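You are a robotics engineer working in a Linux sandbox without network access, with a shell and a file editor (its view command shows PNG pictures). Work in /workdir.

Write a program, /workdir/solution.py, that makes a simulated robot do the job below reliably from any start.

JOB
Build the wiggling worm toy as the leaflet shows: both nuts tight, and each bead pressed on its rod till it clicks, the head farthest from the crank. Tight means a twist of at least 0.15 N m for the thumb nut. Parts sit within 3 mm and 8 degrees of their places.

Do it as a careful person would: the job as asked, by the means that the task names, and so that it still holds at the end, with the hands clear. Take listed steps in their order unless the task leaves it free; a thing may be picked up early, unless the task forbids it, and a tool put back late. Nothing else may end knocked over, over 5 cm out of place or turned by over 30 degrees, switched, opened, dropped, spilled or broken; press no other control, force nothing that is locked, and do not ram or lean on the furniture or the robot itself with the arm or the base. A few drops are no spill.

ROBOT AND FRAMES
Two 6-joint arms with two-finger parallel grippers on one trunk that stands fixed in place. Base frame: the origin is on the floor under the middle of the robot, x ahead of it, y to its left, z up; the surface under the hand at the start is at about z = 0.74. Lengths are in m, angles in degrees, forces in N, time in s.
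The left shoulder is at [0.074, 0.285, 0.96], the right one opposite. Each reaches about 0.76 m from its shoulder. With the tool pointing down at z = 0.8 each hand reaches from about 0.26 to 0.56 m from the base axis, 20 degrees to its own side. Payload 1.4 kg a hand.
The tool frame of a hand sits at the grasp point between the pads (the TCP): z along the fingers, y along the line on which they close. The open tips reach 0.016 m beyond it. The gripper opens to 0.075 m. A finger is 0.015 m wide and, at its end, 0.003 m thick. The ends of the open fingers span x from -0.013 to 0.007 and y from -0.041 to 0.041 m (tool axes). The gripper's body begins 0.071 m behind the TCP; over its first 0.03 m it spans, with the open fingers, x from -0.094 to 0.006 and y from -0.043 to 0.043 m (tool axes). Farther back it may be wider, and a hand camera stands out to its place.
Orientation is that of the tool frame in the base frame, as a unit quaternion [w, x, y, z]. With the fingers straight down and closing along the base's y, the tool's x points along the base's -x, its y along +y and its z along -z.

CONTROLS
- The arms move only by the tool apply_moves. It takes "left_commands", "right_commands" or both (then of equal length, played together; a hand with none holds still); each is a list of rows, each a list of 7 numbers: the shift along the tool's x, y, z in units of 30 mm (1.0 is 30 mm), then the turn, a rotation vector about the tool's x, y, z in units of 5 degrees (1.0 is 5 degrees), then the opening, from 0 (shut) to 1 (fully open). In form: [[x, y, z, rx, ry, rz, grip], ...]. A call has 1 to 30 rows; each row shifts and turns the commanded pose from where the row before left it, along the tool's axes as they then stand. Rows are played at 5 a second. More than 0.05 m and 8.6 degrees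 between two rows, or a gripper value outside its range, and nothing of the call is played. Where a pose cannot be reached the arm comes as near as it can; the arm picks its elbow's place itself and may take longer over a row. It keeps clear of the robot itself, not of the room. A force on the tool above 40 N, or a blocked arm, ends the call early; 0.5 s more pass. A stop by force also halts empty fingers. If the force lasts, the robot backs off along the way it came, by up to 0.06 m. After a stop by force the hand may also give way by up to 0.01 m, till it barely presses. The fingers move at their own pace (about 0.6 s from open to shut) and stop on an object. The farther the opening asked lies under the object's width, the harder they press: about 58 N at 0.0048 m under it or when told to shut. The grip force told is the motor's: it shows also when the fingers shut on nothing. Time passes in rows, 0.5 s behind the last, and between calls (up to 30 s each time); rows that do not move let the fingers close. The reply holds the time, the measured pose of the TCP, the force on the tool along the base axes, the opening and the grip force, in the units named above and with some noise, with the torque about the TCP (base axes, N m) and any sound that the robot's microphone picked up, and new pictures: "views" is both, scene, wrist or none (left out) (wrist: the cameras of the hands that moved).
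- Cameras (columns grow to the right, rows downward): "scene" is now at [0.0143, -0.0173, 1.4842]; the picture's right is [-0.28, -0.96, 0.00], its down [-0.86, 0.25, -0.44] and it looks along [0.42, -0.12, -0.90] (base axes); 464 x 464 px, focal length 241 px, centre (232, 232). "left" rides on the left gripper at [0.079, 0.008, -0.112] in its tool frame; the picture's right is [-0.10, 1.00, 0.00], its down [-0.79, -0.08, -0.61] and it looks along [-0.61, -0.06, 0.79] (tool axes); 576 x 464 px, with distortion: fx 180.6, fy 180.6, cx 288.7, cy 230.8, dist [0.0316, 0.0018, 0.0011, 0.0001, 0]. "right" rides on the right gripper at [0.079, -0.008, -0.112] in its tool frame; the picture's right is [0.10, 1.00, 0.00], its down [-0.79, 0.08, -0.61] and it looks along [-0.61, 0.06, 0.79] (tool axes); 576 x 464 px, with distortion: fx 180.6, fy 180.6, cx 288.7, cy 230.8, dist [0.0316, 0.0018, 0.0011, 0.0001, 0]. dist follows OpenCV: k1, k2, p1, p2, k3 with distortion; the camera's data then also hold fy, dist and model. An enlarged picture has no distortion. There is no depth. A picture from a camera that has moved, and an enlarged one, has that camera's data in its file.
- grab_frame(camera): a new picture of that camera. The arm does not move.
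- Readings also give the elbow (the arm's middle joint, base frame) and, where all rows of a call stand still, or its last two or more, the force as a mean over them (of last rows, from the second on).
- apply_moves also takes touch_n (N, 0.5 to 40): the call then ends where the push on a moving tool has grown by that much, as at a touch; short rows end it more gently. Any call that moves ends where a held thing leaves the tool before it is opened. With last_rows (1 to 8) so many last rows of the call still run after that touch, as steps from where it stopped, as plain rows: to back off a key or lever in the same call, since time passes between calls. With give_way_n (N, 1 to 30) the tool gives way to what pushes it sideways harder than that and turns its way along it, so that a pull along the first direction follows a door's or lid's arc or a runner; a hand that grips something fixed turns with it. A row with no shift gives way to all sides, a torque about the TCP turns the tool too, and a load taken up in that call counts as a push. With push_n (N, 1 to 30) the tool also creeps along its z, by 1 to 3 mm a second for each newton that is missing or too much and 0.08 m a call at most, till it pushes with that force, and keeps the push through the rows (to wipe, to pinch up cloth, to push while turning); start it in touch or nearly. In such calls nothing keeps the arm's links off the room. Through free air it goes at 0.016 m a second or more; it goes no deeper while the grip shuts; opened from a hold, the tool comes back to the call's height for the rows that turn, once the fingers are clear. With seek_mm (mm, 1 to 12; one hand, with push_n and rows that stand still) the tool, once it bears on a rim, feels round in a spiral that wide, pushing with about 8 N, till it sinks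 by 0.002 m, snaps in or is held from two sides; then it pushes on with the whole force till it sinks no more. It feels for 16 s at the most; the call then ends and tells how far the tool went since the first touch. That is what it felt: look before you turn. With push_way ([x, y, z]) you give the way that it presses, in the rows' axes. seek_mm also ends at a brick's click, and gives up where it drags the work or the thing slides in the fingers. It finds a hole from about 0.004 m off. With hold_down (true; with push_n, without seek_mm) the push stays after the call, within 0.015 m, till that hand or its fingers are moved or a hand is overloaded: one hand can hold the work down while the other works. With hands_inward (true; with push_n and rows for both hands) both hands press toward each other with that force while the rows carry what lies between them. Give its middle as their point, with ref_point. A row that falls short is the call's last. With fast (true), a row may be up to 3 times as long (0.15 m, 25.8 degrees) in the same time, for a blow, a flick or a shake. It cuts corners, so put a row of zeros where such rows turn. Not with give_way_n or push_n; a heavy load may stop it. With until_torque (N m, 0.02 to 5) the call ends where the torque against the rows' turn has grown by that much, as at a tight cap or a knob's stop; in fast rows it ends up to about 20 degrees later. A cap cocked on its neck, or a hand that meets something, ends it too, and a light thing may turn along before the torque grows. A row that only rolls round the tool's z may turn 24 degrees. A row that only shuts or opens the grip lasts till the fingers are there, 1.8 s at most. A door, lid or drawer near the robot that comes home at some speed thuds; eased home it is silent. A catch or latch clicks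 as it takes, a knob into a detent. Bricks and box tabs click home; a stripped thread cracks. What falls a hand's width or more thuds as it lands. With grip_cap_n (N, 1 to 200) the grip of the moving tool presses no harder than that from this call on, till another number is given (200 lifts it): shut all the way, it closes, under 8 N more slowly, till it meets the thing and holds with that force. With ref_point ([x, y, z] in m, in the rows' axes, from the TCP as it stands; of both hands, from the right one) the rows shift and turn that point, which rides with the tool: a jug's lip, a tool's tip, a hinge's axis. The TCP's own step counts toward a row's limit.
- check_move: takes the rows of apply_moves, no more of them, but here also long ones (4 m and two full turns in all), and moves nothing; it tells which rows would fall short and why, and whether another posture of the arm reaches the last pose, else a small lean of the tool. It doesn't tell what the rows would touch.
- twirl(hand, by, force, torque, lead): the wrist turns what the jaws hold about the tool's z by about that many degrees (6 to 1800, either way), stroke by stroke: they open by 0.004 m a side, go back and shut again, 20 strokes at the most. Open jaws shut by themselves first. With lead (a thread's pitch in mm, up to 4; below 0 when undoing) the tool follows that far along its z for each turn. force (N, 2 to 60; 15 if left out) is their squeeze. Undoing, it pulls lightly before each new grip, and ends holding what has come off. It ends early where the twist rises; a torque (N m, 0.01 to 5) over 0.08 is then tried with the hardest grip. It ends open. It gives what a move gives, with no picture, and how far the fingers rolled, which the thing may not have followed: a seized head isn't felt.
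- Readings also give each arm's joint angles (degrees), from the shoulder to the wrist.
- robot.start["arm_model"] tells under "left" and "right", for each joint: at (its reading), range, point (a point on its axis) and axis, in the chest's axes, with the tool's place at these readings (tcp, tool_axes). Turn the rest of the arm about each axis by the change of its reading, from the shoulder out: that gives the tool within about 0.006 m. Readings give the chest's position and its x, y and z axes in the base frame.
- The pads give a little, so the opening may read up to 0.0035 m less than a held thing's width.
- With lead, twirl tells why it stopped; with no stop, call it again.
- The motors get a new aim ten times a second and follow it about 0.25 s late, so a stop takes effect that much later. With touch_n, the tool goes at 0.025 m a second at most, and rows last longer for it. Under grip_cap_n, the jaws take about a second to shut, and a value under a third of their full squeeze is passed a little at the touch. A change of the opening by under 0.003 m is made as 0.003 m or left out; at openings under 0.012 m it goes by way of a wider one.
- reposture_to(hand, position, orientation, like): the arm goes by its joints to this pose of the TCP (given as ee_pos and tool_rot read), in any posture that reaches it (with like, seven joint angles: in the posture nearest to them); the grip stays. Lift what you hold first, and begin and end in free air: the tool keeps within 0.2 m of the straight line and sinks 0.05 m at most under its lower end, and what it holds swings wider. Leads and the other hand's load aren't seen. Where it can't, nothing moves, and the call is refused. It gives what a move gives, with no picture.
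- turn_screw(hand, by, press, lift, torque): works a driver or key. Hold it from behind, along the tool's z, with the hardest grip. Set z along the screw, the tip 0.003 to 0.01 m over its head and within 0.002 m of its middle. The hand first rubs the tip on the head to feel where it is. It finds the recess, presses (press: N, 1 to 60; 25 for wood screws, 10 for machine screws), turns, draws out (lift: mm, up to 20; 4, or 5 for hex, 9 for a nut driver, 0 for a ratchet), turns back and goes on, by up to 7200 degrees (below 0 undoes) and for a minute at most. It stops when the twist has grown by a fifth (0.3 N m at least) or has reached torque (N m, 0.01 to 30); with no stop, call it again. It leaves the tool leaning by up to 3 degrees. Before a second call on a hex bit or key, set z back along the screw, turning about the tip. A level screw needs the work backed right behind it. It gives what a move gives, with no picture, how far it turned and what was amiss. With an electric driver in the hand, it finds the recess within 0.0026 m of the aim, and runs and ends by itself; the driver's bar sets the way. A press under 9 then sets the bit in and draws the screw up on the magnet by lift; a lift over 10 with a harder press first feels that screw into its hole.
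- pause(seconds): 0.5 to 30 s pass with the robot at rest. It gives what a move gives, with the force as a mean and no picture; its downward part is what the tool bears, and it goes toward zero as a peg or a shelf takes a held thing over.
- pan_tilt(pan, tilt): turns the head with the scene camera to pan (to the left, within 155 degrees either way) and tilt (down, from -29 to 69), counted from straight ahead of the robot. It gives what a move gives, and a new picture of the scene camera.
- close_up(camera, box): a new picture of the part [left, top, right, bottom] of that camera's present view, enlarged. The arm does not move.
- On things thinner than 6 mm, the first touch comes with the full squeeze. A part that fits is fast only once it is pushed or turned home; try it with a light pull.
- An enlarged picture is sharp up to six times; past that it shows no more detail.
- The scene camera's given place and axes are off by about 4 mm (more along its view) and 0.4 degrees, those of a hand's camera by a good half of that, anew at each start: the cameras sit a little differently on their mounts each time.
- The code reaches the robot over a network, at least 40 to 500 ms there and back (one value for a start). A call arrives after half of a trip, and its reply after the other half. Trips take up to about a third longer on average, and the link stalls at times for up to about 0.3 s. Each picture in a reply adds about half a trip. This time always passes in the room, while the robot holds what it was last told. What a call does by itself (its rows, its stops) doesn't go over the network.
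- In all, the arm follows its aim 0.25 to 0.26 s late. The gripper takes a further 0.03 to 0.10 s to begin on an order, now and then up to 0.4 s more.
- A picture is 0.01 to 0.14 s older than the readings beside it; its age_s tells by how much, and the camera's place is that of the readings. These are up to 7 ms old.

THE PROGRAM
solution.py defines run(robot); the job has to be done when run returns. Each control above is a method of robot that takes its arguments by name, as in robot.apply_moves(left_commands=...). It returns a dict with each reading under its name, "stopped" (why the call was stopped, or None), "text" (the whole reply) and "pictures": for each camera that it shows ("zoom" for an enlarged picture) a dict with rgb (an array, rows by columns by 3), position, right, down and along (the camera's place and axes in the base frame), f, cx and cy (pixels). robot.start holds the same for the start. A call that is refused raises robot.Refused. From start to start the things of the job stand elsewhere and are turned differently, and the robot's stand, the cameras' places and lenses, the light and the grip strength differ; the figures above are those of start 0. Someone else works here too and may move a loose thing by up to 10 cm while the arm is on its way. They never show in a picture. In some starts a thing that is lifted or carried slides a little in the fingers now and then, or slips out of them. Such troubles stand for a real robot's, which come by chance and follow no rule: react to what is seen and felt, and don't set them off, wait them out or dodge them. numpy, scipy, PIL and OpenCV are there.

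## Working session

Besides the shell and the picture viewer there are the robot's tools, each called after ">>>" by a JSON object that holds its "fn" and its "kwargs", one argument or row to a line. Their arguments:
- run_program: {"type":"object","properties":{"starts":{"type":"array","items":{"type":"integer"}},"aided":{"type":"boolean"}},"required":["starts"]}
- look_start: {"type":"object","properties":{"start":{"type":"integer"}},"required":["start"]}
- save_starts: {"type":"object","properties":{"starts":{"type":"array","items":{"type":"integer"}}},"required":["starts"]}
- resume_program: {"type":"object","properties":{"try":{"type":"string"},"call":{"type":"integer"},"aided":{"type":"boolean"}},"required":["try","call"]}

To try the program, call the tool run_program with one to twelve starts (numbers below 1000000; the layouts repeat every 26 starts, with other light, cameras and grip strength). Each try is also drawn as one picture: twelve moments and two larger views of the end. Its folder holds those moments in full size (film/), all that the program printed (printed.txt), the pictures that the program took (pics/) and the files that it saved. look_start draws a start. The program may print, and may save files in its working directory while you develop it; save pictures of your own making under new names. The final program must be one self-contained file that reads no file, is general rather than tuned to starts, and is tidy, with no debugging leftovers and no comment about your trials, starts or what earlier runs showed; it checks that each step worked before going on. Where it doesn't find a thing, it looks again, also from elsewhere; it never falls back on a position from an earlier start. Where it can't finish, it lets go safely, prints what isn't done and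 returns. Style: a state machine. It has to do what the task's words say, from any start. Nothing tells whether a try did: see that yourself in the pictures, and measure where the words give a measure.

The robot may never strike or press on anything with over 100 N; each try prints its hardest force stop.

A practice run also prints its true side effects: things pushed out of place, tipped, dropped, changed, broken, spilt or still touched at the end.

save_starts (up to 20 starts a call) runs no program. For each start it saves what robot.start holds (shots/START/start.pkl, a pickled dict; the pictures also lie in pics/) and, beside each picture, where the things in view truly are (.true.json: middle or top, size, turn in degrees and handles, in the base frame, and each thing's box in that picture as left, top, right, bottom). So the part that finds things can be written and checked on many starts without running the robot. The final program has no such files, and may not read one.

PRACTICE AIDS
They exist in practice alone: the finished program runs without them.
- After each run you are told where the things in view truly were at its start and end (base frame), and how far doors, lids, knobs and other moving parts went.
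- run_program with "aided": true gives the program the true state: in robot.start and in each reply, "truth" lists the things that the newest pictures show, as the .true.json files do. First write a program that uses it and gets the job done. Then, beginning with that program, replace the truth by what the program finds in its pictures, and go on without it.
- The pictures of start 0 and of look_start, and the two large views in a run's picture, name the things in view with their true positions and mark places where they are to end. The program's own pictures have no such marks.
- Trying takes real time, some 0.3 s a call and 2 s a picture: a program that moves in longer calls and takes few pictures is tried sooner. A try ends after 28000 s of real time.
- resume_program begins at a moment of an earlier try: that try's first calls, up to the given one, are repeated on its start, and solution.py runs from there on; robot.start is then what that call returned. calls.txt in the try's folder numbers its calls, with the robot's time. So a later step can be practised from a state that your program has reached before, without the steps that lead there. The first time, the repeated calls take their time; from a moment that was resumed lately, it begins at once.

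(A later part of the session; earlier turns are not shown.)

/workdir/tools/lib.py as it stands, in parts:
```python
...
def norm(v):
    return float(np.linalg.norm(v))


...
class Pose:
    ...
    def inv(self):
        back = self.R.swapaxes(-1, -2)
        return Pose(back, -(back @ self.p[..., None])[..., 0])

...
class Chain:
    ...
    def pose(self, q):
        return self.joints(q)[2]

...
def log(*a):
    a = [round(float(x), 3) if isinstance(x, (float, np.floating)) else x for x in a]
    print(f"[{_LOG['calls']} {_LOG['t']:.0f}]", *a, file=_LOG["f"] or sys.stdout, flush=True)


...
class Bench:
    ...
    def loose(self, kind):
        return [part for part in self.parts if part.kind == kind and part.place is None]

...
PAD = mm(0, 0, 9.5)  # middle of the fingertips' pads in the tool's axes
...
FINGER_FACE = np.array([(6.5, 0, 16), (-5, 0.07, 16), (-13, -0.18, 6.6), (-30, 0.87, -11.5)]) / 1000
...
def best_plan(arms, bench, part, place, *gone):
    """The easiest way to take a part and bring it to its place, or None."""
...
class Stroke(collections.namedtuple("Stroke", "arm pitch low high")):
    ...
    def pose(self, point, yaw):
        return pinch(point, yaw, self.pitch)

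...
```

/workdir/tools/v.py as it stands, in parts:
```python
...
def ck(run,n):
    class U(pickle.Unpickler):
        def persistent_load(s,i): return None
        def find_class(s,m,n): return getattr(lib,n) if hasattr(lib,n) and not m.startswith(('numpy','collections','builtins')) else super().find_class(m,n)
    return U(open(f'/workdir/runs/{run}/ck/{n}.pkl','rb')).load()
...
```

>>> {"fn": "run_program", "kwargs": {
  "starts": [113,122,107,109,111,114,115,123,124,126,127,128],
  "aided": true
}}

```text
start 113: the program ran to its end; ended at 2204 s after 1642 calls; force stops 0; side effects: none; picture: runs/034_start113/film.png
truly, at the start (base frame, m): guide bar middle [0.415, -0.063, 0.758], turned -90.0 degrees; grass card middle [0.66, -0.063, 0.773], turned -90.0 degrees; push rod middle [0.47, 0.204, 0.791], turned -90.0 degrees; push rod middle [0.52, 0.204, 0.791], turned -90.0 degrees; push rod middle [0.57, 0.204, 0.791], turned -90.0 degrees; push rod middle [0.62, 0.204, 0.791], turned -90.0 degrees; push rod middle [0.47, 0.156, 0.791], turned -90.0 degrees; push rod middle [0.52, 0.156, 0.791], turned -90.0 degrees; push rod middle [0.57, 0.156, 0.791], turned -90.0 degrees; push rod middle [0.62, 0.156, 0.791], turned -90.0 degrees; thumb nut middle [0.48, -0.048, 0.755], turned -168.0 degrees; thumb nut middle [0.357, -0.084, 0.752], turned -154.0 degrees; body bead middle [0.462, -0.331, 0.762], turned -93.0 degrees; body bead middle [0.63, -0.363, 0.762], turned -90.0 degrees; body bead middle [0.352, -0.231, 0.753], turned 53.0 degrees; body bead middle [0.442, -0.408, 0.754], turned 110.0 degrees
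truly, at the end (base frame, m): guide bar middle [0.542, -0.063, 0.832], turned -94.0 degrees; grass card middle [0.51, -0.061, 0.784], turned -93.0 degrees; push rod middle [0.544, -0.018, 0.848], turned -109.0 degrees; push rod middle [0.544, -0.048, 0.845], turned -109.0 degrees; push rod middle [0.54, -0.077, 0.849], turned -109.0 degrees; push rod middle [0.545, 0.011, 0.854], turned -108.0 degrees; push rod middle [0.535, -0.169, 0.853], turned -139.0 degrees; push rod middle [0.538, -0.138, 0.857], turned -123.0 degrees; push rod middle [0.538, -0.109, 0.855], turned -109.0 degrees; push rod middle [0.55, 0.042, 0.857], turned -7.0 degrees; thumb nut middle [0.551, 0.083, 0.847], turned -158.0 degrees; thumb nut middle [0.534, -0.209, 0.847], turned 75.0 degrees; head bead middle [0.551, 0.042, 0.897], turned -92.0 degrees; body bead middle [0.543, 0.01, 0.893], turned -58.0 degrees; body bead middle [0.542, -0.018, 0.887], turned -20.0 degrees; body bead middle [0.536, -0.111, 0.894], turned 93.0 degrees
The toy is built.

start 122: the program ran to its end; ended at 644 s after 408 calls; force stops 0; side effects: none; picture: runs/034_start122/film.png
truly, at the start (base frame, m): guide bar middle [0.415, -0.013, 0.758], turned -90.0 degrees; grass card middle [0.66, -0.013, 0.773], turned -90.0 degrees; push rod middle [0.47, 0.254, 0.791], turned -90.0 degrees; push rod middle [0.52, 0.254, 0.791], turned -90.0 degrees; push rod middle [0.57, 0.254, 0.791], turned -90.0 degrees; push rod middle [0.62, 0.254, 0.791], turned -90.0 degrees; push rod middle [0.47, 0.206, 0.791], turned -90.0 degrees; push rod middle [0.52, 0.206, 0.791], turned -90.0 degrees; push rod middle [0.57, 0.206, 0.791], turned -90.0 degrees; push rod middle [0.62, 0.206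, 0.791], turned -90.0 degrees; thumb nut middle [0.352, 0.052, 0.746], turned -23.0 degrees; thumb nut middle [0.36, -0.098, 0.753], turned 34.0 degrees; body bead middle [0.417, -0.212, 0.762], turned 149.0 degrees; body bead middle [0.63, -0.313, 0.762], turned -90.0 degrees; body bead middle [0.481, -0.198, 0.762], turned -126.0 degrees; body bead middle [0.477, -0.359, 0.753], turned -8.0 degrees
truly, at the end (base frame, m): guide bar middle [0.559, -0.017, 0.832], turned -90.0 degrees; grass card middle [0.527, -0.016, 0.784], turned -90.0 degrees; push rod middle [0.47, 0.254, 0.791], turned -90.0 degrees; push rod middle [0.52, 0.254, 0.791], turned -90.0 degrees; push rod middle [0.57, 0.254, 0.791], turned -90.0 degrees; push rod middle [0.62, 0.254, 0.791], turned -90.0 degrees; push rod middle [0.47, 0.206, 0.791], turned -90.0 degrees; push rod middle [0.52, 0.206, 0.791], turned -90.0 degrees; push rod middle [0.57, 0.206, 0.791], turned -90.0 degrees; push rod middle [0.62, 0.206, 0.791], turned -90.0 degrees; thumb nut middle [0.164, 0.09, 0.052], turned 23.0 degrees; thumb nut middle [0.558, 0.13, 0.847], turned 106.0 degrees; head bead middle [0.548, -0.394, 0.753], turned 140.0 degrees; body bead middle [0.416, -0.212, 0.762], turned 149.0 degrees; body bead middle [0.629, -0.313, 0.762], turned -90.0 degrees; body bead middle [0.48, -0.198, 0.762], turned -126.0 degrees
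take: the fingers don't hold the part as they should
Not done: thumb nut 2, push rod 8, push rod 7, push rod 6, push rod 5, push rod 4, push rod 3, push rod 2, push rod 1, grey bead on rod 2, grey bead on rod 4, grey bead on rod 6, grey bead on rod 8, blue bead on rod 3, blue bead on rod 5, blue bead on rod 7, head on rod 1

start 107: the program ran to its end; ended at 1822 s after 1373 calls; force stops 0; side effects: none; picture: runs/034_start107/film.png
truly, at the start (base frame, m): guide bar middle [0.365, -0.113, 0.758], turned -90.0 degrees; grass card middle [0.61, -0.113, 0.773], turned -90.0 degrees; push rod middle [0.42, 0.154, 0.791], turned -90.0 degrees; push rod middle [0.47, 0.154, 0.791], turned -90.0 degrees; push rod middle [0.52, 0.154, 0.791], turned -90.0 degrees; push rod middle [0.57, 0.154, 0.791], turned -90.0 degrees; push rod middle [0.42, 0.106, 0.791], turned -90.0 degrees; push rod middle [0.47, 0.106, 0.791], turned -90.0 degrees; push rod middle [0.52, 0.106, 0.791], turned -90.0 degrees; push rod middle [0.57, 0.106, 0.791], turned -90.0 degrees; thumb nut middle [0.307, -0.144, 0.752], turned 114.0 degrees; thumb nut middle [0.412, -0.302, 0.755], turned -62.0 degrees; head bead middle [0.567, -0.435, 0.762], turned 17.0 degrees; body bead middle [0.35, -0.339, 0.762], turned -157.0 degrees; body bead middle [0.622, -0.413, 0.762], turned -77.0 degrees; body bead middle [0.326, -0.407, 0.762], turned -161.0 degrees
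truly, at the end (base frame, m): guide bar middle [0.499, -0.109, 0.832], turned -88.0 degrees; grass card middle [0.467, -0.11, 0.784], turned -88.0 degrees; push rod middle [0.499, -0.155, 0.855], turned -133.0 degrees; push rod middle [0.499, -0.124, 0.849], turned -130.0 degrees; push rod middle [0.499, -0.063, 0.848], turned -116.0 degrees; push rod middle [0.499, -0.094, 0.845], turned -114.0 degrees; push rod middle [0.504, -0.215, 0.853], turned -133.0 degrees; push rod middle [0.5, -0.183, 0.857], turned -140.0 degrees; push rod middle [0.496, -0.034, 0.854], turned -103.0 degrees; push rod middle [0.497, -0.005, 0.857], turned 73.0 degrees; thumb nut middle [0.504, -0.254, 0.847], turned -15.0 degrees; thumb nut middle [0.494, 0.038, 0.847], turned -43.0 degrees; head bead middle [0.499, -0.007, 0.897], turned -88.0 degrees; body bead middle [0.5, -0.094, 0.885], turned -90.0 degrees; body bead middle [0.497, -0.125, 0.888], turned 16.0 degrees; body bead middle [0.497, -0.156, 0.894], turned -84.0 degrees
The toy is built.

start 109: the program ran to its end; ended at 358 s after 216 calls; force stops 0; side effects: none; picture: runs/034_start109/film.png
truly, at the start (base frame, m): guide bar middle [0.293, -0.073, 0.758], turned -91.0 degrees; grass card middle [0.56, -0.063, 0.773], turned -90.0 degrees; push rod middle [0.37, 0.204, 0.791], turned -90.0 degrees; push rod middle [0.42, 0.204, 0.791], turned -90.0 degrees; push rod middle [0.47, 0.204, 0.791], turned -90.0 degrees; push rod middle [0.52, 0.204, 0.791], turned -90.0 degrees; push rod middle [0.37, 0.156, 0.791], turned -90.0 degrees; push rod middle [0.42, 0.156, 0.791], turned -90.0 degrees; push rod middle [0.47, 0.156, 0.791], turned -90.0 degrees; push rod middle [0.52,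 0.156, 0.791], turned -90.0 degrees; thumb nut middle [0.344, -0.023, 0.755], turned 165.0 degrees; thumb nut middle [0.345, -0.264, 0.755], turned 78.0 degrees; head bead middle [0.338, -0.372, 0.762], turned 135.0 degrees; body bead middle [0.369, -0.161, 0.762], turned 84.0 degrees; body bead middle [0.53, -0.363, 0.762], turned -90.0 degrees; body bead middle [0.606, -0.351, 0.762], turned 35.0 degrees
truly, at the end (base frame, m): guide bar middle [0.293, -0.073, 0.758], turned -91.0 degrees; grass card middle [0.575, -0.051, 0.764], turned -90.0 degrees; push rod middle [0.37, 0.204, 0.791], turned -90.0 degrees; push rod middle [0.42, 0.204, 0.791], turned -90.0 degrees; push rod middle [0.47, 0.204, 0.791], turned -90.0 degrees; push rod middle [0.52, 0.204, 0.791], turned -90.0 degrees; push rod middle [0.37, 0.156, 0.791], turned -90.0 degrees; push rod middle [0.42, 0.156, 0.791], turned -90.0 degrees; push rod middle [0.47, 0.156, 0.791], turned -90.0 degrees; push rod middle [0.52, 0.156, 0.791], turned -90.0 degrees; thumb nut middle [0.344, -0.023, 0.755], turned 165.0 degrees; thumb nut middle [0.345, -0.264, 0.755], turned 78.0 degrees; head bead middle [0.338, -0.372, 0.762], turned 135.0 degrees; body bead middle [0.369, -0.161, 0.762], turned 84.0 degrees; body bead middle [0.53, -0.363, 0.762], turned -90.0 degrees; body bead middle [0.606, -0.351, 0.762], turned 35.0 degrees
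take: something is in the fingers' way
Not done: grass card, guide bar, thumb nut 1, thumb nut 2, push rod 8, push rod 7, push rod 6, push rod 5, push rod 4, push rod 3, push rod 2, push rod 1, grey bead on rod 2, grey bead on rod 4, grey bead on rod 6, grey bead on rod 8, blue bead on rod 3, blue bead on rod 5, blue bead on rod 7, head on rod 1

start 111: the program ran to its end; ended at 2025 s after 1459 calls; force stops 6, the hardest at 43 N; side effects: none; picture: runs/034_start111/film.png
truly, at the start (base frame, m): guide bar middle [0.315, -0.013, 0.758], turned -90.0 degrees; grass card middle [0.56, -0.013, 0.773], turned -90.0 degrees; push rod middle [0.37, 0.254, 0.791], turned -90.0 degrees; push rod middle [0.42, 0.254, 0.791], turned -90.0 degrees; push rod middle [0.47, 0.254, 0.791], turned -90.0 degrees; push rod middle [0.52, 0.254, 0.791], turned -90.0 degrees; push rod middle [0.37, 0.206, 0.791], turned -90.0 degrees; push rod middle [0.42, 0.206, 0.791], turned -90.0 degrees; push rod middle [0.47, 0.206, 0.791], turned -90.0 degrees; push rod middle [0.52, 0.206, 0.791], turned -90.0 degrees; thumb nut middle [0.26, -0.038, 0.753], turned 81.0 degrees; thumb nut middle [0.259, 0.01, 0.753], turned 126.0 degrees; head bead middle [0.612, -0.358, 0.754], turned -116.0 degrees; body bead middle [0.36, -0.267, 0.762], turned 64.0 degrees; body bead middle [0.547, -0.316, 0.762], turned -110.0 degrees; body bead middle [0.287, -0.228, 0.762], turned 58.0 degrees
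truly, at the end (base frame, m): guide bar middle [0.449, -0.011, 0.832], turned -91.0 degrees; grass card middle [0.418, -0.01, 0.784], turned -91.0 degrees; push rod middle [0.45, 0.094, 0.857], turned -37.0 degrees; push rod middle [0.449, 0.033, 0.848], turned -123.0 degrees; push rod middle [0.448, -0.026, 0.849], turned -119.0 degrees; push rod middle [0.447, -0.115, 0.853], turned -136.0 degrees; push rod middle [0.45, 0.062, 0.854], turned -107.0 degrees; push rod middle [0.449, 0.003, 0.845], turned -106.0 degrees; push rod middle [0.447, -0.055, 0.855], turned -107.0 degrees; push rod middle [0.446, -0.086, 0.857], turned -124.0 degrees; thumb nut middle [0.446, -0.157, 0.847], turned -173.0 degrees; thumb nut middle [0.453, 0.135, 0.847], turned 9.0 degrees; head bead middle [0.448, 0.096, 0.897], turned -92.0 degrees; body bead middle [0.448, 0.003, 0.885], turned 128.0 degrees; body bead middle [0.447, 0.033, 0.887], turned -39.0 degrees; body bead middle [0.45, -0.113, 0.893], turned 56.0 degrees
set_down: the part can't be set down
The toy is built.

start 114: the program ran to its end; ended at 1684 s after 1251 calls; force stops 0; side effects: none; picture: runs/034_start114/film.png
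truly, at the start (base frame, m): guide bar middle [0.34, -0.07, 0.758], turned 79.0 degrees; grass card middle [0.61, -0.113, 0.773], turned -90.0 degrees; push rod middle [0.42, 0.154, 0.791], turned -90.0 degrees; push rod middle [0.47, 0.154, 0.791], turned -90.0 degrees; push rod middle [0.52, 0.154, 0.791], turned -90.0 degrees; push rod middle [0.57, 0.154, 0.791], turned -90.0 degrees; push rod middle [0.42, 0.106, 0.791], turned -90.0 degrees; push rod middle [0.47, 0.106, 0.791], turned -90.0 degrees; push rod middle [0.52, 0.106, 0.791], turned -90.0 degrees; push rod middle [0.57, 0.106, 0.791], turned -90.0 degrees; thumb nut middle [0.423, -0.068, 0.755], turned 90.0 degrees; thumb nut middle [0.423, -0.023, 0.755], turned 86.0 degrees; head bead middle [0.515, -0.413, 0.762], turned -90.0 degrees; body bead middle [0.33, -0.387, 0.762], turned 161.0 degrees; body bead middle [0.598, -0.412, 0.762], turned -143.0 degrees; body bead middle [0.319, -0.3, 0.762], turned -65.0 degrees
truly, at the end (base frame, m): guide bar middle [0.504, -0.108, 0.832], turned 92.0 degrees; grass card middle [0.472, -0.109, 0.784], turned -88.0 degrees; push rod middle [0.506, -0.154, 0.854], turned -130.0 degrees; push rod middle [0.505, -0.123, 0.848], turned -120.0 degrees; push rod middle [0.502, -0.003, 0.857], turned -139.0 degrees; push rod middle [0.504, -0.094, 0.845], turned -114.0 degrees; push rod middle [0.508, -0.214, 0.854], turned -104.0 degrees; push rod middle [0.507, -0.183, 0.857], turned -130.0 degrees; push rod middle [0.503, -0.033, 0.854], turned -104.0 degrees; push rod middle [0.504, -0.063, 0.848], turned -106.0 degrees; thumb nut middle [0.5, 0.038, 0.847], turned 109.0 degrees; thumb nut middle [0.507, -0.254, 0.847], turned 40.0 degrees; head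 bead middle [0.504, -0.003, 0.897], turned -87.0 degrees; body bead middle [0.506, -0.094, 0.885], turned -126.0 degrees; body bead middle [0.507, -0.122, 0.887], turned -52.0 degrees; body bead middle [0.508, -0.154, 0.893], turned -1.0 degrees
approach: the right arm can't get where it has to
approach: the right arm can't get where it has to
inspect: the right arm can't get where it has to
recover: the right arm can't get where it has to
The toy is built.

start 115: the program ran to its end; ended at 1742 s after 1220 calls; force stops 0; side effects: none; picture: runs/034_start115/film.png
truly, at the start (base frame, m): guide bar middle [0.231, 0.019, 0.758], turned -98.0 degrees; grass card middle [0.51, -0.063, 0.773], turned -90.0 degrees; push rod middle [0.32, 0.204, 0.791], turned -90.0 degrees; push rod middle [0.37, 0.204, 0.791], turned -90.0 degrees; push rod middle [0.42, 0.204, 0.791], turned -90.0 degrees; push rod middle [0.47, 0.204, 0.791], turned -90.0 degrees; push rod middle [0.32, 0.156, 0.791], turned -90.0 degrees; push rod middle [0.37, 0.156, 0.791], turned -90.0 degrees; push rod middle [0.42, 0.156, 0.791], turned -90.0 degrees; push rod middle [0.47, 0.156, 0.791], turned -90.0 degrees; thumb nut middle [0.387, -0.252, 0.755], turned -86.0 degrees; thumb nut middle [0.208, -0.219, 0.752], turned 79.0 degrees; head bead middle [0.415, -0.363, 0.762], turned -90.0 degrees; body bead middle [0.234, -0.357, 0.762], turned 15.0 degrees; body bead middle [0.48, -0.363, 0.762], turned -90.0 degrees; body bead middle [0.336, -0.313, 0.762], turned -148.0 degrees
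truly, at the end (base frame, m): guide bar middle [0.391, -0.055, 0.832], turned -95.0 degrees; grass card middle [0.359, -0.052, 0.784], turned -95.0 degrees; push rod middle [0.402, 0.05, 0.857], turned 161.0 degrees; push rod middle [0.396, 0.02, 0.854], turned -111.0 degrees; push rod middle [0.393, -0.04, 0.845], turned -105.0 degrees; push rod middle [0.388, -0.1, 0.854], turned -111.0 degrees; push rod middle [0.382, -0.161, 0.854], turned -117.0 degrees; push rod middle [0.394, -0.011, 0.848], turned -94.0 degrees; push rod middle [0.39, -0.071, 0.848], turned -111.0 degrees; push rod middle [0.384, -0.13, 0.857], turned -126.0 degrees; thumb nut middle [0.404, 0.09, 0.847], turned -98.0 degrees; thumb nut middle [0.377, -0.2, 0.847], turned -13.0 degrees; head bead middle [0.403, 0.05, 0.897], turned -96.0 degrees; body bead middle [0.39, -0.101, 0.893], turned 144.0 degrees; body bead middle [0.392, -0.072, 0.888], turned -22.0 degrees; body bead middle [0.395, -0.04, 0.885], turned -87.0 degrees
The toy is built.

start 123: the program ran to its end; ended at 1954 s after 1273 calls; force stops 0; side effects: none; picture: runs/034_start123/film.png
truly, at the start (base frame, m): guide bar middle [0.365, -0.063, 0.758], turned -90.0 degrees; grass card middle [0.61, -0.063, 0.773], turned -90.0 degrees; push rod middle [0.42, 0.204, 0.791], turned -90.0 degrees; push rod middle [0.47, 0.204, 0.791], turned -90.0 degrees; push rod middle [0.52, 0.204, 0.791], turned -90.0 degrees; push rod middle [0.57, 0.204, 0.791], turned -90.0 degrees; push rod middle [0.42, 0.156, 0.791], turned -90.0 degrees; push rod middle [0.47, 0.156, 0.791], turned -90.0 degrees; push rod middle [0.52, 0.156, 0.791], turned -90.0 degrees; push rod middle [0.57, 0.156, 0.791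], turned -90.0 degrees; thumb nut middle [0.423, -0.018, 0.755], turned 90.0 degrees; thumb nut middle [0.307, -0.046, 0.752], turned -13.0 degrees; head bead middle [0.512, -0.409, 0.753], turned -119.0 degrees; body bead middle [0.388, -0.328, 0.762], turned -69.0 degrees; body bead middle [0.609, -0.365, 0.762], turned -113.0 degrees; body bead middle [0.318, -0.136, 0.762], turned -102.0 degrees
truly, at the end (base frame, m): guide bar middle [0.507, -0.057, 0.832], turned -89.0 degrees; grass card middle [0.475, -0.057, 0.784], turned -89.0 degrees; push rod middle [0.507, 0.047, 0.857], turned 151.0 degrees; push rod middle [0.504, 0.017, 0.853], turned -104.0 degrees; push rod middle [0.505, -0.012, 0.848], turned -101.0 degrees; push rod middle [0.506, -0.071, 0.848], turned -133.0 degrees; push rod middle [0.507, -0.163, 0.853], turned -111.0 degrees; push rod middle [0.509, -0.132, 0.857], turned -111.0 degrees; push rod middle [0.506, -0.101, 0.855], turned -114.0 degrees; push rod middle [0.507, -0.042, 0.845], turned -104.0 degrees; thumb nut middle [0.504, 0.09, 0.847], turned 98.0 degrees; thumb nut middle [0.509, -0.202, 0.847], turned -111.0 degrees; head bead middle [0.508, 0.045, 0.897], turned -88.0 degrees; body bead middle [0.505, -0.165, 0.893], turned 4.0 degrees; body bead middle [0.504, -0.069, 0.888], turned -30.0 degrees; body bead middle [0.502, 0.015, 0.893], turned -100.0 degrees
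face: the toy isn't seen where it was
The toy is built.

start 124: the program ran to its end; ended at 1530 s after 1224 calls; force stops 0; side effects: none; picture: runs/034_start124/film.png
truly, at the start (base frame, m): guide bar middle [0.265, 0.037, 0.758], turned -90.0 degrees; grass card middle [0.51, 0.037, 0.773], turned -90.0 degrees; push rod middle [0.32, 0.304, 0.791], turned -90.0 degrees; push rod middle [0.37, 0.304, 0.791], turned -90.0 degrees; push rod middle [0.42, 0.304, 0.791], turned -90.0 degrees; push rod middle [0.47, 0.304, 0.791], turned -90.0 degrees; push rod middle [0.32, 0.256, 0.791], turned -90.0 degrees; push rod middle [0.37, 0.256, 0.791], turned -90.0 degrees; push rod middle [0.42, 0.256, 0.791], turned -90.0 degrees; push rod middle [0.47, 0.256, 0.791], turned -90.0 degrees; thumb nut middle [0.217, 0.034, 0.755], turned -137.0 degrees; thumb nut middle [0.201, -0.022, 0.746], turned -69.0 degrees; head bead middle [0.547, -0.282, 0.762], turned 136.0 degrees; body bead middle [0.325, -0.014, 0.762], turned 167.0 degrees; body bead middle [0.48, -0.263, 0.762], turned -90.0 degrees; body bead middle [0.406, -0.18, 0.762], turned -70.0 degrees
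truly, at the end (base frame, m): guide bar middle [0.402, 0.036, 0.832], turned -92.0 degrees; grass card middle [0.37, 0.037, 0.784], turned -91.0 degrees; push rod middle [0.404, 0.141, 0.857], turned -46.0 degrees; push rod middle [0.403, 0.082, 0.848], turned -121.0 degrees; push rod middle [0.399, -0.007, 0.855], turned -116.0 degrees; push rod middle [0.398, -0.069, 0.853], turned -137.0 degrees; push rod middle [0.403, 0.111, 0.853], turned -107.0 degrees; push rod middle [0.403, 0.051, 0.845], turned -87.0 degrees; push rod middle [0.4, 0.022, 0.849], turned -107.0 degrees; push rod middle [0.398, -0.039, 0.857], turned -137.0 degrees; thumb nut middle [0.406, 0.182, 0.847], turned 164.0 degrees; thumb nut middle [0.398, -0.11, 0.847], turned -168.0 degrees; head bead middle [0.401, 0.141, 0.897], turned -92.0 degrees; body bead middle [0.404, 0.051, 0.885], turned 170.0 degrees; body bead middle [0.398, 0.025, 0.888], turned -2.0 degrees; body bead middle [0.395, -0.068, 0.893], turned 31.0 degrees
The toy is built.

start 126: the program ran to its end; ended at 1804 s after 1244 calls; force stops 0; side effects: none; picture: runs/034_start126/film.png
truly, at the start (base frame, m): guide bar middle [0.34, 0.042, 0.758], turned -84.0 degrees; grass card middle [0.61, -0.063, 0.773], turned -90.0 degrees; push rod middle [0.42, 0.204, 0.791], turned -90.0 degrees; push rod middle [0.47, 0.204, 0.791], turned -90.0 degrees; push rod middle [0.52, 0.204, 0.791], turned -90.0 degrees; push rod middle [0.57, 0.204, 0.791], turned -90.0 degrees; push rod middle [0.42, 0.156, 0.791], turned -90.0 degrees; push rod middle [0.47, 0.156, 0.791], turned -90.0 degrees; push rod middle [0.52, 0.156, 0.791], turned -90.0 degrees; thumb nut middle [0.349, -0.179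, 0.755], turned 159.0 degrees; thumb nut middle [0.431, -0.165, 0.755], turned -93.0 degrees; head bead middle [0.515, -0.363, 0.762], turned -90.0 degrees; body bead middle [0.434, -0.06, 0.762], turned 108.0 degrees; body bead middle [0.58, -0.363, 0.762], turned -90.0 degrees; body bead middle [0.429, -0.248, 0.762], turned -125.0 degrees; body bead middle [0.34, -0.388, 0.762], turned -82.0 degrees
truly, at the end (base frame, m): guide bar middle [0.5, -0.055, 0.832], turned -92.0 degrees; grass card middle [0.468, -0.054, 0.784], turned -91.0 degrees; push rod middle [0.504, 0.049, 0.857], turned 160.0 degrees; push rod middle [0.503, 0.02, 0.855], turned -107.0 degrees; push rod middle [0.502, -0.009, 0.849], turned -107.0 degrees; push rod middle [0.5, -0.04, 0.845], turned -106.0 degrees; push rod middle [0.498, -0.161, 0.855], turned -121.0 degrees; push rod middle [0.499, -0.13, 0.857], turned -121.0 degrees; push rod middle [0.5, -0.099, 0.853], turned -118.0 degrees; push rod middle [0.501, -0.07, 0.848], turned -107.0 degrees; thumb nut middle [0.497, -0.2, 0.847], turned 87.0 degrees; thumb nut middle [0.503, 0.091, 0.847], turned -82.0 degrees; head bead middle [0.506, 0.049, 0.897], turned -89.0 degrees; body bead middle [0.5, -0.163, 0.894], turned 149.0 degrees; body bead middle [0.503, -0.07, 0.887], turned -2.0 degrees; body bead middle [0.506, 0.02, 0.894], turned -96.0 degrees
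The toy is built.

start 127: the program ran to its end; ended at 1726 s after 1160 calls; force stops 0; side effects: none; picture: runs/034_start127/film.png
truly, at the start (base frame, m): guide bar middle [0.315, -0.113, 0.758], turned -90.0 degrees; grass card middle [0.56, -0.113, 0.773], turned -90.0 degrees; push rod middle [0.37, 0.154, 0.791], turned -90.0 degrees; push rod middle [0.42, 0.154, 0.791], turned -90.0 degrees; push rod middle [0.47, 0.154, 0.791], turned -90.0 degrees; push rod middle [0.52, 0.154, 0.791], turned -90.0 degrees; push rod middle [0.37, 0.106, 0.791], turned -90.0 degrees; push rod middle [0.42, 0.106, 0.791], turned -90.0 degrees; push rod middle [0.47, 0.106, 0.791], turned -90.0 degrees; push rod middle [0.52, 0.106, 0.791], turned -90.0 degrees; thumb nut middle [0.367, -0.104, 0.755], turned 6.0 degrees; thumb nut middle [0.269, -0.141, 0.755], turned 169.0 degrees; head bead middle [0.345, -0.434, 0.762], turned 122.0 degrees; body bead middle [0.436, -0.33, 0.762], turned -138.0 degrees; body bead middle [0.494, -0.418, 0.762], turned 50.0 degrees; body bead middle [0.279, -0.319, 0.762], turned -153.0 degrees
truly, at the end (base frame, m): guide bar middle [0.451, -0.109, 0.832], turned -92.0 degrees; grass card middle [0.419, -0.109, 0.784], turned -91.0 degrees; push rod middle [0.451, -0.154, 0.854], turned -137.0 degrees; push rod middle [0.451, -0.124, 0.848], turned -123.0 degrees; push rod middle [0.452, -0.065, 0.849], turned -107.0 degrees; push rod middle [0.452, -0.094, 0.845], turned -122.0 degrees; push rod middle [0.447, -0.216, 0.854], turned -137.0 degrees; push rod middle [0.45, -0.184, 0.857], turned -116.0 degrees; push rod middle [0.455, -0.035, 0.855], turned -107.0 degrees; push rod middle [0.455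, -0.004, 0.857], turned -57.0 degrees; thumb nut middle [0.455, 0.037, 0.847], turned 2.0 degrees; thumb nut middle [0.447, -0.255, 0.847], turned 96.0 degrees; head bead middle [0.456, -0.003, 0.897], turned -92.0 degrees; body bead middle [0.454, -0.154, 0.893], turned -26.0 degrees; body bead middle [0.452, -0.066, 0.888], turned 145.0 degrees; body bead middle [0.454, -0.094, 0.885], turned -33.0 degrees
The toy is built.

start 128: the program ran to its end; ended at 2217 s after 1393 calls; force stops 0; side effects: none; picture: runs/034_start128/film.png
truly, at the start (base frame, m): guide bar middle [0.265, 0.037, 0.758], turned -90.0 degrees; grass card middle [0.51, 0.037, 0.773], turned -90.0 degrees; push rod middle [0.32, 0.304, 0.791], turned -90.0 degrees; push rod middle [0.37, 0.304, 0.791], turned -90.0 degrees; push rod middle [0.42, 0.304, 0.791], turned -90.0 degrees; push rod middle [0.47, 0.304, 0.791], turned -90.0 degrees; push rod middle [0.32, 0.256, 0.791], turned -90.0 degrees; push rod middle [0.37, 0.256, 0.791], turned -90.0 degrees; push rod middle [0.42, 0.256, 0.791], turned -90.0 degrees; push rod middle [0.47, 0.256, 0.791], turned -90.0 degrees; thumb nut middle [0.21, -0.023, 0.753], turned -77.0 degrees; thumb nut middle [0.311, -0.094, 0.755], turned 102.0 degrees; head bead middle [0.556, -0.278, 0.762], turned 137.0 degrees; body bead middle [0.326, -0.176, 0.762], turned 75.0 degrees; body bead middle [0.48, -0.263, 0.762], turned -90.0 degrees; body bead middle [0.532, -0.228, 0.762], turned 90.0 degrees
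truly, at the end (base frame, m): guide bar middle [0.409, 0.039, 0.832], turned -89.0 degrees; grass card middle [0.377, 0.038, 0.784], turned -89.0 degrees; push rod middle [0.407, 0.145, 0.857], turned -53.0 degrees; push rod middle [0.408, 0.083, 0.848], turned -127.0 degrees; push rod middle [0.41, -0.005, 0.855], turned -120.0 degrees; push rod middle [0.41, -0.066, 0.854], turned -134.0 degrees; push rod middle [0.407, 0.115, 0.854], turned -104.0 degrees; push rod middle [0.41, 0.054, 0.846], turned -86.0 degrees; push rod middle [0.409, 0.025, 0.848], turned -79.0 degrees; push rod middle [0.411, -0.036, 0.857], turned -129.0 degrees; thumb nut middle [0.412, -0.107, 0.847], turned -155.0 degrees; thumb nut middle [0.406, 0.185, 0.847], turned 176.0 degrees; head bead middle [0.407, 0.147, 0.897], turned -89.0 degrees; body bead middle [0.407, 0.116, 0.893], turned 78.0 degrees; body bead middle [0.407, 0.027, 0.888], turned -6.0 degrees; body bead middle [0.411, 0.056, 0.885], turned 158.0 degrees
approach: the right arm can't get where it has to
approach: the right arm can't get where it has to
approach: the right arm can't get where it has to
The toy is built.
```

```bash
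cd /workdir; cat tools/l1; tools/l1 034_start109 20 110 look 200
```

```text
#!/bin/bash
# l1 run from to [exclude] : compact one-line log
/workdir/tools/lg $1 "${4:- look | miss | toy | hover|stroke left|placed|seen|in hand|twist|find}" ${5:-200} | awk -v a=$2 -v b=$3 '{n=substr($1,2)+0} n>=a&&n<=b' | sed 's/ sw .*//; s/^\[\([0-9]*\) [0-9]*\]/\1/; s/ hand out of reach, approached as far as the arm can//' | awk '{printf "%s; ", $0} END {print ""}'
27 fingers right [-0.81 0.96 0.41] 0.745; 31 SEARCH ; 33 toy frame [0.09 -0.1] -0.007 0.814 329; 48 missing []; 48 CHOOSE [('card', 0)]; 48 APPROACH ; 48 plan right 2.211 at [99.32 -0.13 2.95] [24. 66. 46. 54. 70. -67.] pitch [22. -0.] ; 52 seen card [0. 0. 0.] [0. 0. 0.] 0.0 0; 53 seen card [0.12 -0.02 -0.14] [-0.14 -0.04 -0.06] 0.712 136; 53 TAKE ; 56 seen card [0.74 -0.18 0.03] [0.17 -2.13 0.26] 0.459 28; 59 TROUBLE Hindered("something is in the fingers' way"); 59 RECOVER ; 61 toy frame [0.01 0.06] 0.001 0.827 334; 61 CHOOSE [('card', 0)]; 61 APPROACH ; 61 plan left 3.709 at [100.16 -0.39 2.84] [28. 70. 40. 47. 61. -59.] pitch [33.98 -2.] ; 65 seen card [-9.66 -1.87 -0.04] [-1.74 6.77 -0.23] 0.354 149; 66 seen card [3.17 -0.17 0.3] [-0.35 2.48 -0.54] 0.202 38; 66 find card [0.12]; 66 CHOOSE [('card', 0)]; 66 SEARCH ; 68 toy frame [-0. -0.06] -0.005 0.809 327; 76 find card [0.32]; 76 RISE 28 -1000.0; 80 find card [0.52]; 80 missing []; 80 CHOOSE [('card', 0)]; 80 APPROACH ; 80 plan right 2.13 at [98.91 -61.78 3.] [19. 62. 51. 54. 74. -73.] pitch [16. 0.] ; 84 seen card [4.34 -2.13 0.08] [-1.56 0.4 0.1] 0.145 44; 85 seen card [4.19 1.15 0.18] [-0.5 1.01 0.05] 0.051 9; 85 find card [0.16]; 85 CHOOSE [('card', 0)]; 85 SEARCH ; 87 toy frame [-0. 0.06] 0.005 0.819 331; 95 find card [0.32]; 98 find card [0.08]; 100 find card [0.14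]; 102 find card [0.11]; 106 find card [0.17]; 108 find card [0.23]; 110 find card [0.29]; 
```

```bash
cd /workdir && tools/l1 034_start122 20 130 look 200 | head -70
```

```text
27 fingers right [-0.05 0.61 -1.38] 0.755; 31 CHOOSE [('card', 0)]; 31 APPROACH ; 31 plan right 8.278 at [100.26 -0.13 2.96] [18. 74. 37. 38. 70. -73.] pitch [25.8 22.] ; 35 seen card [-0.16 -0.72 0.22] [-0.1 0.81 -0.1] 0.646 263; 35 TAKE ; 38 seen card [0.13 0.84 -0.13] [0.14 -0.03 0.02] 0.682 105; 40 binds 7.0 [-7.2 0.82 -1.05]; 41 gripped 2.1 [-9.92 -0.27 1.06] 57.9; 44 MAT 0.634 0.065 0.103 [1390. 1. 0.17 671. 719.]; 45 in hand [-0.42 0.02 -1.07] [0.1 -3.47 0.01] [-0.26 2.13 6.27] 0.505 112 0.676; 45 INSERT ; 48 toy frame [-0.04 0.04] 0.072 0.779 450; 49 in hand [-0.13 -0.04 -1.53] [0.13 0.29 0.03] [0.04 0.05 1.26] 0.76 196 0.76; 54 hover [-2.12 0.28 15.8] [-1.02 0.28 16.3]; 55 miss [0.05 -0.24 12.75] [-0.1 -0.24 12.54] entry 15.169; 56 miss [-0.43 -0.13 7.15] [-0.58 -0.13 6.94] entry 15.169; 57 miss [0.65 0.3 -1.02] [0.31 0.3 -1.55] entry 15.169; 57 miss [0.65 0.3 -1.02] [0.31 0.3 -1.55] entry 15.169; 59 toy frame [0.13 0.05] 0.009 0.743 365; 60 in hand [-0.06 -0.01 -0.1] [0.09 -0.1 -0.03] [0.49 0.02 -0.42] 0.798 170 0.775; 60 miss [0.39 -0.35 0.1] [0.34 -0.35 -1.11] entry 15.169; 60 RELEASE ; 64 toy frame [-0.11 -0.08] -0.041 0.768 479; 64 seen card [0.57 -0.21 -0.13] [0.09 -0.51 0.02] 0.762 240; 64 placed card 0 [0.68 -0.15 -0.13] 0.514; 64 CHOOSE [('card', 0)]; 64 CHOOSE [('bar', 0)]; 64 APPROACH ; 64 plan right 3.493 at [-144.86 -0.06 9.35] [28. 37. 111. 8. 56. -56.] pitch [39.99 0.86] ; 68 seen bar [-0.16 0.29 -0.44] [-0.04 1.33 0.03] 0.922 403; 68 TAKE ; 71 seen bar [0.08 0.04 0.04] [0.04 0.02 -0.01] 0.898 211; 73 gripped 31.1 [0.13 -0.39 -0.57] 57.6; 76 in hand [0.52 0.04 0.5] [0.79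 0.08 0.14] [0.06 -0.53 -0.55] 0.894 381 0.897; 76 INSERT ; 79 toy frame [-0.2 -0.08] -0.002 0.799 270; 80 in hand [-0.11 0.01 0.03] [0.25 -0.02 0.01] [-0. 0.11 -0.01] 0.919 616 0.919; 85 hover [0.9 -0.05 42.17] [0.82 -0.05 41.7]; 86 miss [-0.41 0. 27.42] [-0.68 0. 27.49] entry 33.2; 87 miss [-0.69 -0.24 9.2] [-0.81 -0.24 9.66] entry 33.2; 88 miss [-0.4 0.04 -1.12] [-0.8 0.04 -0.66] entry 33.2; 88 miss [-0.4 0.04 -1.12] [-0.8 0.04 -0.66] entry 33.2; 90 toy frame [-0.02 -0.01] 0.024 0.805 276; 91 in hand [-0.08 -0.03 -0.02] [-0.3 0.04 0.] [0.02 0.08 -0.] 0.904 609 0.904; 91 miss [-0.03 -0.69 0.38] [-0.55 -0.68 0.24] entry 33.2; 91 RELEASE ; 95 toy frame [0.05 -0.03] -0.024 0.633 300; 95 seen bar [-0.2 -0.68 0.06] [-0.03 -0.41 -0.08] 0.924 476; 95 placed bar 0 [-0.24 -0.65 0.06] 0.411; 95 CHOOSE [('bar', 0)]; 95 CHOOSE [('nut', 0)]; 95 APPROACH ; 96 plan left 1.323 at [-207.44 65.04 -2.13] [45. 31. 126. -3. 107. 33.] pitch [34. -0.86] ; 100 seen nut [-0.7 -0.25 0.29] [-0.58 1.83 1.4] 0.96 144; 100 TAKE ; 105 TEXT heard: thud; 105 gripped 0.0 [-0.63 0.1 -0.91] 40.5; 105 TROUBLE Hindered("the fingers don't hold the part as they should"); 105 RECOVER ; 109 toy bar [-0.26 -0.66] -0.064 0.934 284; 109 CHOOSE [('nut', 0)]; 109 APPROACH ; 109 plan left 2.055 at [-199.65 -84.64 3.71] [61. 45. 108. -15. 109. -28.] pitch [27.3 -34.9] ; 114 seen nut [0.22 0.1 0.87] [-0.43 -2.46 -1.31] 0.917 143; 114 TAKE ; 121 gripped 24.5 [-0.36 -1.15 0.71] 57.6; 124 in hand [1.07 0.13 0.78] [-2.82 -1.12 -2.69] [-0.21 1.35 -0.47] 0.93 107 0.946; 124 INSERT ; 127 toy bar [0.03 -0.04] -0.038 0.91 424; 128 in hand [1.07 0.07 -0.78] [-0.14 -0.01 1.53] [-0.18 1.25 0.93] 0.924 158 0.913; 
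```

```bash
cd /workdir && ls runs/034_start122/dbg | head -30; ls runs/034_start122/pics | sed -n 40,62p | tr '\n' ' '; cd tools; cat > t2.py <<'EOF'
from v import *
lib.log=lambda *a:0
J=ck('034_start122',95); b=J.bench
for p in b.loose('nut'):
    pl=best_plan(J.arms,b,p,0); T=b.site.inv()@pl.tool
    print(pl.arm.side,pl.cost,(b.site.inv()@p.pose.p*1e3).round(1),'y',T.R[:,1].round(2),'pad',(T@PAD*1e3).round(1))
    print((T@[(x,s*0.0125,z) for x,_,z in FINGER_FACE[:3] for s in(1,-1)]*1e3).round(1))
EOF
python3 t2.py
```

```text
0010_survey.pkl
0035_loose_card.pkl
0038_loose_card.pkl
0045_hand_card.pkl
0048_toy.pkl
0049_hand_card.pkl
0059_toy.pkl
0060_hand_card.pkl
0064_fitted_card.pkl
0064_toy.pkl
0068_loose_bar.pkl
0071_loose_bar.pkl
0076_hand_bar.pkl
0079_toy.pkl
0080_hand_bar.pkl
0090_toy.pkl
0091_hand_bar.pkl
0095_fitted_bar.pkl
0095_toy.pkl
0100_loose_nut.pkl
0109_toy.pkl
0114_loose_nut.pkl
0124_hand_nut.pkl
0127_toy.pkl
0128_hand_nut.pkl
0135_toy.pkl
0136_hand_nut.pkl
0140_toy.pkl
0141_fitted_nut.pkl
0145_toy.pkl
035_zoom.png 037_zoom.json 037_zoom.png 041_zoom.json 041_zoom.png 042_zoom.json 042_zoom.png 046_zoom.json 046_zoom.png 052_zoom.json 052_zoom.png 053_zoom.json 053_zoom.png 054_zoom.json 054_zoom.png 057_zoom.json 057_zoom.png 058_zoom.json 058_zoom.png 059_zoom.json 059_zoom.png 061_zoom.json 061_zoom.png left 2.024468400336349 [-200.1  -85.3    3.7] y [0.78 0.25 0.57] pad [-200.1  -85.3    9.9]
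[[-186.   -78.9    9.7]
 [-205.5  -85.2   -4.6]
 [-186.6  -89.1   14.9]
 [-206.1  -95.4    0.6]
 [-192.8  -92.6   25. ]
 [-212.4  -98.9   10.7]]
left 1.3226662152079731 [-207.7   64.8   -2.1] y [0.16 0.99 0.02] pad [-207.7   64.8    3.8]
[[-207.4   77.6   -5. ]
 [-211.3   52.9   -5.4]
 [-198.    76.     1.4]
 [-201.9   51.3    1. ]
 [-196.7   75.6   13.7]
 [-200.6   50.9   13.3]]
```

```bash
cd /workdir && sed -n 96,108p runs/034_start122/calls.txt | cut -c1-260; tools/lg 034_start122 xxx 200 | awk '{n=substr($1,2)+0} n>=96&&n<=106'; cat tools/show.py | head -30
```

```text
96 127.6 s apply_moves
97 128.9 s apply_moves
98 134.8 s apply_moves
99 134.9 s close_up
100 135.2 s close_up
101 137.0 s apply_moves
102 138.4 s apply_moves
103 138.6 s close_up
104 140.0 s apply_moves
105 141.2 s apply_moves
106 142.5 s apply_moves
107 144.2 s apply_moves
108 149.9 s apply_moves
[96 128] plan left 1.323 at [-207.44 65.04 -2.13] [45. 31. 126. -3. 107. 33.] pitch [34. -0.86] 
[99 135] look left [0.42 -3.39 1.25] [0.35 -0.13 -0.11] [716. 0.89 0.18 329. 311.]
[100 135] seen nut [-0.7 -0.25 0.29] [-0.58 1.83 1.4] 0.96 144 sw -0.229
[100 135] TAKE 
[103 138] look left [-6.4 9.49 -11.88] [1.01 1.62 -0.22] [222. 0.6 0.23 49. 84.]
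[105 141] TEXT heard: thud
[105 141] gripped 0.0 [-0.63 0.1 -0.91] 40.5
[105 141] TROUBLE Hindered("the fingers don't hold the part as they should")
[105 141] RECOVER 
"""show.py run pattern... : montage of dbg views with fit marks"""
import sys,glob,pickle,cv2,numpy as np
sys.path.insert(0,'/workdir/tools')
from d import mont
args=sys.argv[1:]; opt={a.split('=')[0]:float(a.split('=')[1]) for a in args if '=' in a}; args=[a for a in args if '=' not in a]
ims=[];labels=[]
for pat in args[1:]:
    for f in sorted(glob.glob(f'/workdir/runs/{args[0]}/dbg/*{pat}*.pkl')):
        V,extra=pickle.load(open(f,'rb'))
        if 'v' in opt: V=[V[int(opt['v'])]]
        for v in V:
            im=cv2.imdecode(v['jpg'],1)[...,::-1].copy()
            if v['marks'] is not None and opt.get('m',1):
                for p,g in zip(*v['marks']): cv2.circle(im,(int(p[0]*8),int(p[1]*8)),9,(0,255,255) if g else (255,0,255),-1,cv2.LINE_AA,3)
            if v['pts'] is not None and opt.get('m',1):
                c=(np.array(v['pts'])-v['p'])@v['R']; uv=v['f']*c[:,:2]/np.maximum(c[:,2:],1e-3)+v['c']
                for p in np.clip(uv,-1e4,1e4): cv2.circle(im,(int(p[0]*8),int(p[1]*8)),9,(255,255,255),-1,cv2.LINE_AA,3)
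            ims.append(im[::-1,::-1] if im.shape[1]>500 else im); labels.append(f.split('/')[-3][-7:]+' '+f.split('/')[-1][:-4])
n=int(opt.get('n',12)); k=int(opt.get('k',0))
print(len(ims)); mont(ims[k:k+n],int(opt.get('c',3)),opt.get('s',.85),labels=labels[k:k+n])
```

```bash
cd /workdir && sed -n '/^def grid_points/,$p' src/view.py | head -80; cat > tools/looks.py <<'EOF'
import sys,glob,re,numpy as np
R=[]
for f in sorted(glob.glob(f'/workdir/runs/{sys.argv[1]}/log.txt')):
    n={'left':0,'right':0}
    for l in open(f):
        m=re.match(r'\[(\d+) \d+\]\s+look (\w+) (\[.*)',l)
        if m:
            v=[float(x) for x in re.findall(r'-?\d+\.?\d*(?:e[-+]\d+)?',m[3])]; n[m[2]]+=1
            if n[m[2]]>3: R.append((f.split('/')[-2][4:],int(m[1]),np.linalg.norm(v[:3]),np.linalg.norm(v[3:6]),v[6:],n[m[2]]))
d=np.array([r[2] for r in R]); print(len(d),np.percentile(d,[50,90,99,99.9]).round(2))
Q=np.array([r[4] for r in R]); print('share',np.percentile(Q[:,1],[.1,1,5,50]),'least',np.percentile(Q[:,3:].min(1),[.1,1,5,50]))
for r in sorted(R,key=lambda r:-r[2])[:int(sys.argv[2]) if len(sys.argv)>2 else 25]: print(r[0],r[1],round(r[2],1),round(r[3],1),r[4],r[5])
EOF
python3 tools/looks.py '034*'
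```

```text
def grid_points(view):
    """Points on the mat's printed lines: places, normals (pixels) and how much ink they hold."""
    ok = shrink(grow(shrink(view.mat_mask(), 1), 3), 7)
    grey = np.log(view.img[..., 0] + view.img[..., 1] + view.img[..., 2] + 10)
    g = cv2.GaussianBlur(grey, (0, 0), 1.1)
    gx, gy = (cv2.Sobel(g, -1, *k, scale=0.125) for k in ((1, 0), (0, 1)))
    xx, yy, xy = (cv2.Sobel(g, -1, *k, scale=0.25) for k in ((2, 0), (0, 2), (1, 1)))
    curve = np.hypot((xx - yy) / 2, xy) - (xx + yy) / 2
    a, b = (cv2.GaussianBlur(t, (0, 0), 2.5) for t in (2 * gx * gy, gx * gx - gy * gy))
    power = cv2.GaussianBlur(gx * gx + gy * gy, (0, 0), 2.5)
    theta = np.arctan2(a, b) / 2
    nx, ny = np.cos(theta), np.sin(theta)
    t = (gx * nx + gy * ny) / np.maximum(curve, 1e-6)
    ok &= (np.abs(t) < 0.6) & (curve > 0.012) & (np.hypot(a, b) > 0.6 * power)
    ok[:4], ok[-4:], ok[:, :4], ok[:, -4:] = False, False, False, False
    v, u = np.nonzero(ok)
    n = np.stack([nx[v, u], ny[v, u]], 1).astype(float)
    uv = np.stack([u, v], 1) + t[v, u, None] * n
    ink = view.sample(uv, g) - np.maximum(view.sample(uv + 3.5 * n, g), view.sample(uv - 3.5 * n, g))
    keep = np.nonzero(ink > max(0.045, 0.45 * np.percentile(ink, 90)))[0] if len(ink) else []
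    keep = keep[::1 + len(keep) // 2500]
    return uv[keep], n[keep], ink[keep]


def tukey(r, limit):
    return np.clip(1 - (r / limit) ** 2, 0, None) ** 2


def fit_grid(views, mat, guess, spread=0.02, twist=8.0):
    """Pose of a camera from the mat's grid in its views, near a guess that is good to spread (m) and
    twist (degrees). Gives the pose and its information matrix (shift, turn), or None."""
    rays, planes, focal = [], [], []
    for view in views:
        uv, n, _ = grid_points(view)
        d = np.c_[(uv - view.c) / view.f, np.ones(len(uv))]
        rays.append(d)
        planes.append(np.c_[n, -np.sum(n * d[:, :2], 1)])
        focal.append(np.full(len(uv), view.f))
    rays, planes, focal = np.vstack(rays), np.vstack(planes), np.concatenate(focal)
    start = mat.inv() @ guess
    R, p = start.R, start.p.copy()
    low = (rays @ R[2]) / np.linalg.norm(rays, axis=1) < -0.35
    rays, planes, focal = rays[low], planes[low], focal[low]
    if len(rays) < 80:
        return None
    planes = planes / np.linalg.norm(planes, axis=1, keepdims=True)
    index = np.arange(len(rays))
    for limit in (0.25, 0.18, 0.12, 0.08, 0.06, 0.05):
        n = planes @ R.T
        along = np.argmin(np.abs(n[:, :2]), 1)
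        r, J = n[index, along], np.cross(n, np.eye(3)[along])
        if twist < 1.5:
            break
        w = tukey(r, limit) / 0.1 ** 2
        hold = np.radians(twist) ** -2
        R = rot(-np.linalg.solve(J.T @ (J * w[:, None]) + hold * np.eye(3),
                                 J.T @ (w * r) + hold * rotvec(R @ start.R.T))) @ R
    keep = np.abs(r) < 0.08
    rays, across, focal = rays[keep], 1 - along[keep], focal[keep]
    if min(np.sum(across == 0), np.sum(across == 1)) < 25:
        return None
    index = np.arange(len(rays))
    d = rays @ R.T
    slope = -d[index, across] / d[:, 2]
    bins, found = 50, []
    offsets = wrap(-(np.arange(bins) + 0.5) * GRID / bins, GRID)
    kernel = np.fft.rfft(np.exp(-0.5 * (wrap(np.arange(bins), bins) / 1.2) ** 2))
    for dz in np.arange(-spread * 1.5, spread * 1.5 + 1e-9, min(p[2] / 150, spread / 2)):
        shift, score = vec(0, 0, dz), 0.0
        for k in (0, 1):
            phase = (p[k] + (p[2] + dz) * slope[across == k]) % GRID
            votes = np.fft.irfft(np.fft.rfft(np.histogram(phase, bins, (0, GRID))[0]) * kernel, bins)
            votes *= np.exp(-0.1 * (offsets / spread) ** 2)
            shift[k], score = offsets[np.argmax(votes)], score + votes.max()
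        found.append((score * np.exp(-0.03 * (dz / spread) ** 2), shift))
    p = p + max(found, key=lambda f: f[0])[1]
    hold = np.diag([spread ** -2] * 3 + [np.radians(twist) ** -2] * 3)
    line = np.eye(3)[1 - across]
    for limit in (10, 7, 5, 3.5, 2.5, 1.5, 1.2, 1.0):
        d = rays @ R.T
2360 [ 0.98  2.73  5.94 13.42]
share [0.75359 0.95    0.99    1.     ] least [ 28.513  67.    176.    639.5  ]
start122 103 16.5 1.9 [222.0, 0.6, 0.23, 49.0, 84.0] 5
start109 56 15.3 2.0 [851.0, 1.0, 0.04, 575.0, 276.0] 7
start127 34 13.6 0.8 [1028.0, 1.0, 0.05, 686.0, 342.0] 4
start107 34 13.1 1.1 [1096.0, 0.99, 0.07, 620.0, 470.0] 4
start128 44 11.9 1.2 [993.0, 1.0, 0.06, 600.0, 393.0] 4
start109 126 9.1 1.7 [793.0, 1.0, 0.05, 443.0, 350.0] 19
start109 177 8.9 1.8 [802.0, 1.0, 0.05, 510.0, 292.0] 30
start115 50 8.7 0.9 [2158.0, 1.0, 0.05, 1312.0, 846.0] 4
start128 927 8.0 1.1 [1584.0, 1.0, 0.11, 772.0, 812.0] 99
start127 879 7.7 0.9 [734.0, 1.0, 0.05, 240.0, 494.0] 47
start113 529 7.4 0.9 [1252.0, 1.0, 0.06, 636.0, 616.0] 50
start122 113 7.2 1.0 [1151.0, 0.98, 0.06, 568.0, 563.0] 6
start109 159 7.1 0.6 [1926.0, 1.0, 0.12, 926.0, 1000.0] 29
start109 210 6.9 0.5 [1916.0, 1.0, 0.12, 926.0, 990.0] 40
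start114 34 6.8 0.7 [1245.0, 1.0, 0.06, 715.0, 530.0] 4
start113 515 6.8 0.9 [1330.0, 1.0, 0.24, 489.0, 841.0] 47
start109 83 6.7 0.9 [833.0, 1.0, 0.04, 555.0, 278.0] 9
start114 84 6.5 0.3 [1713.0, 1.0, 0.06, 999.0, 714.0] 15
start124 874 6.3 0.7 [1548.0, 1.0, 0.04, 561.0, 987.0] 104
start113 1047 6.1 0.7 [627.0, 0.99, 0.06, 321.0, 298.0] 112
start113 568 6.0 0.8 [494.0, 1.0, 0.09, 220.0, 274.0] 60
start123 34 6.0 0.4 [1293.0, 1.0, 0.04, 694.0, 599.0] 4
start107 657 6.0 0.7 [784.0, 1.0, 0.11, 258.0, 526.0] 16
start113 301 6.0 0.8 [1150.0, 1.0, 0.05, 632.0, 518.0] 25
start113 1089 5.9 1.1 [1105.0, 1.0, 0.04, 475.0, 630.0] 121
```

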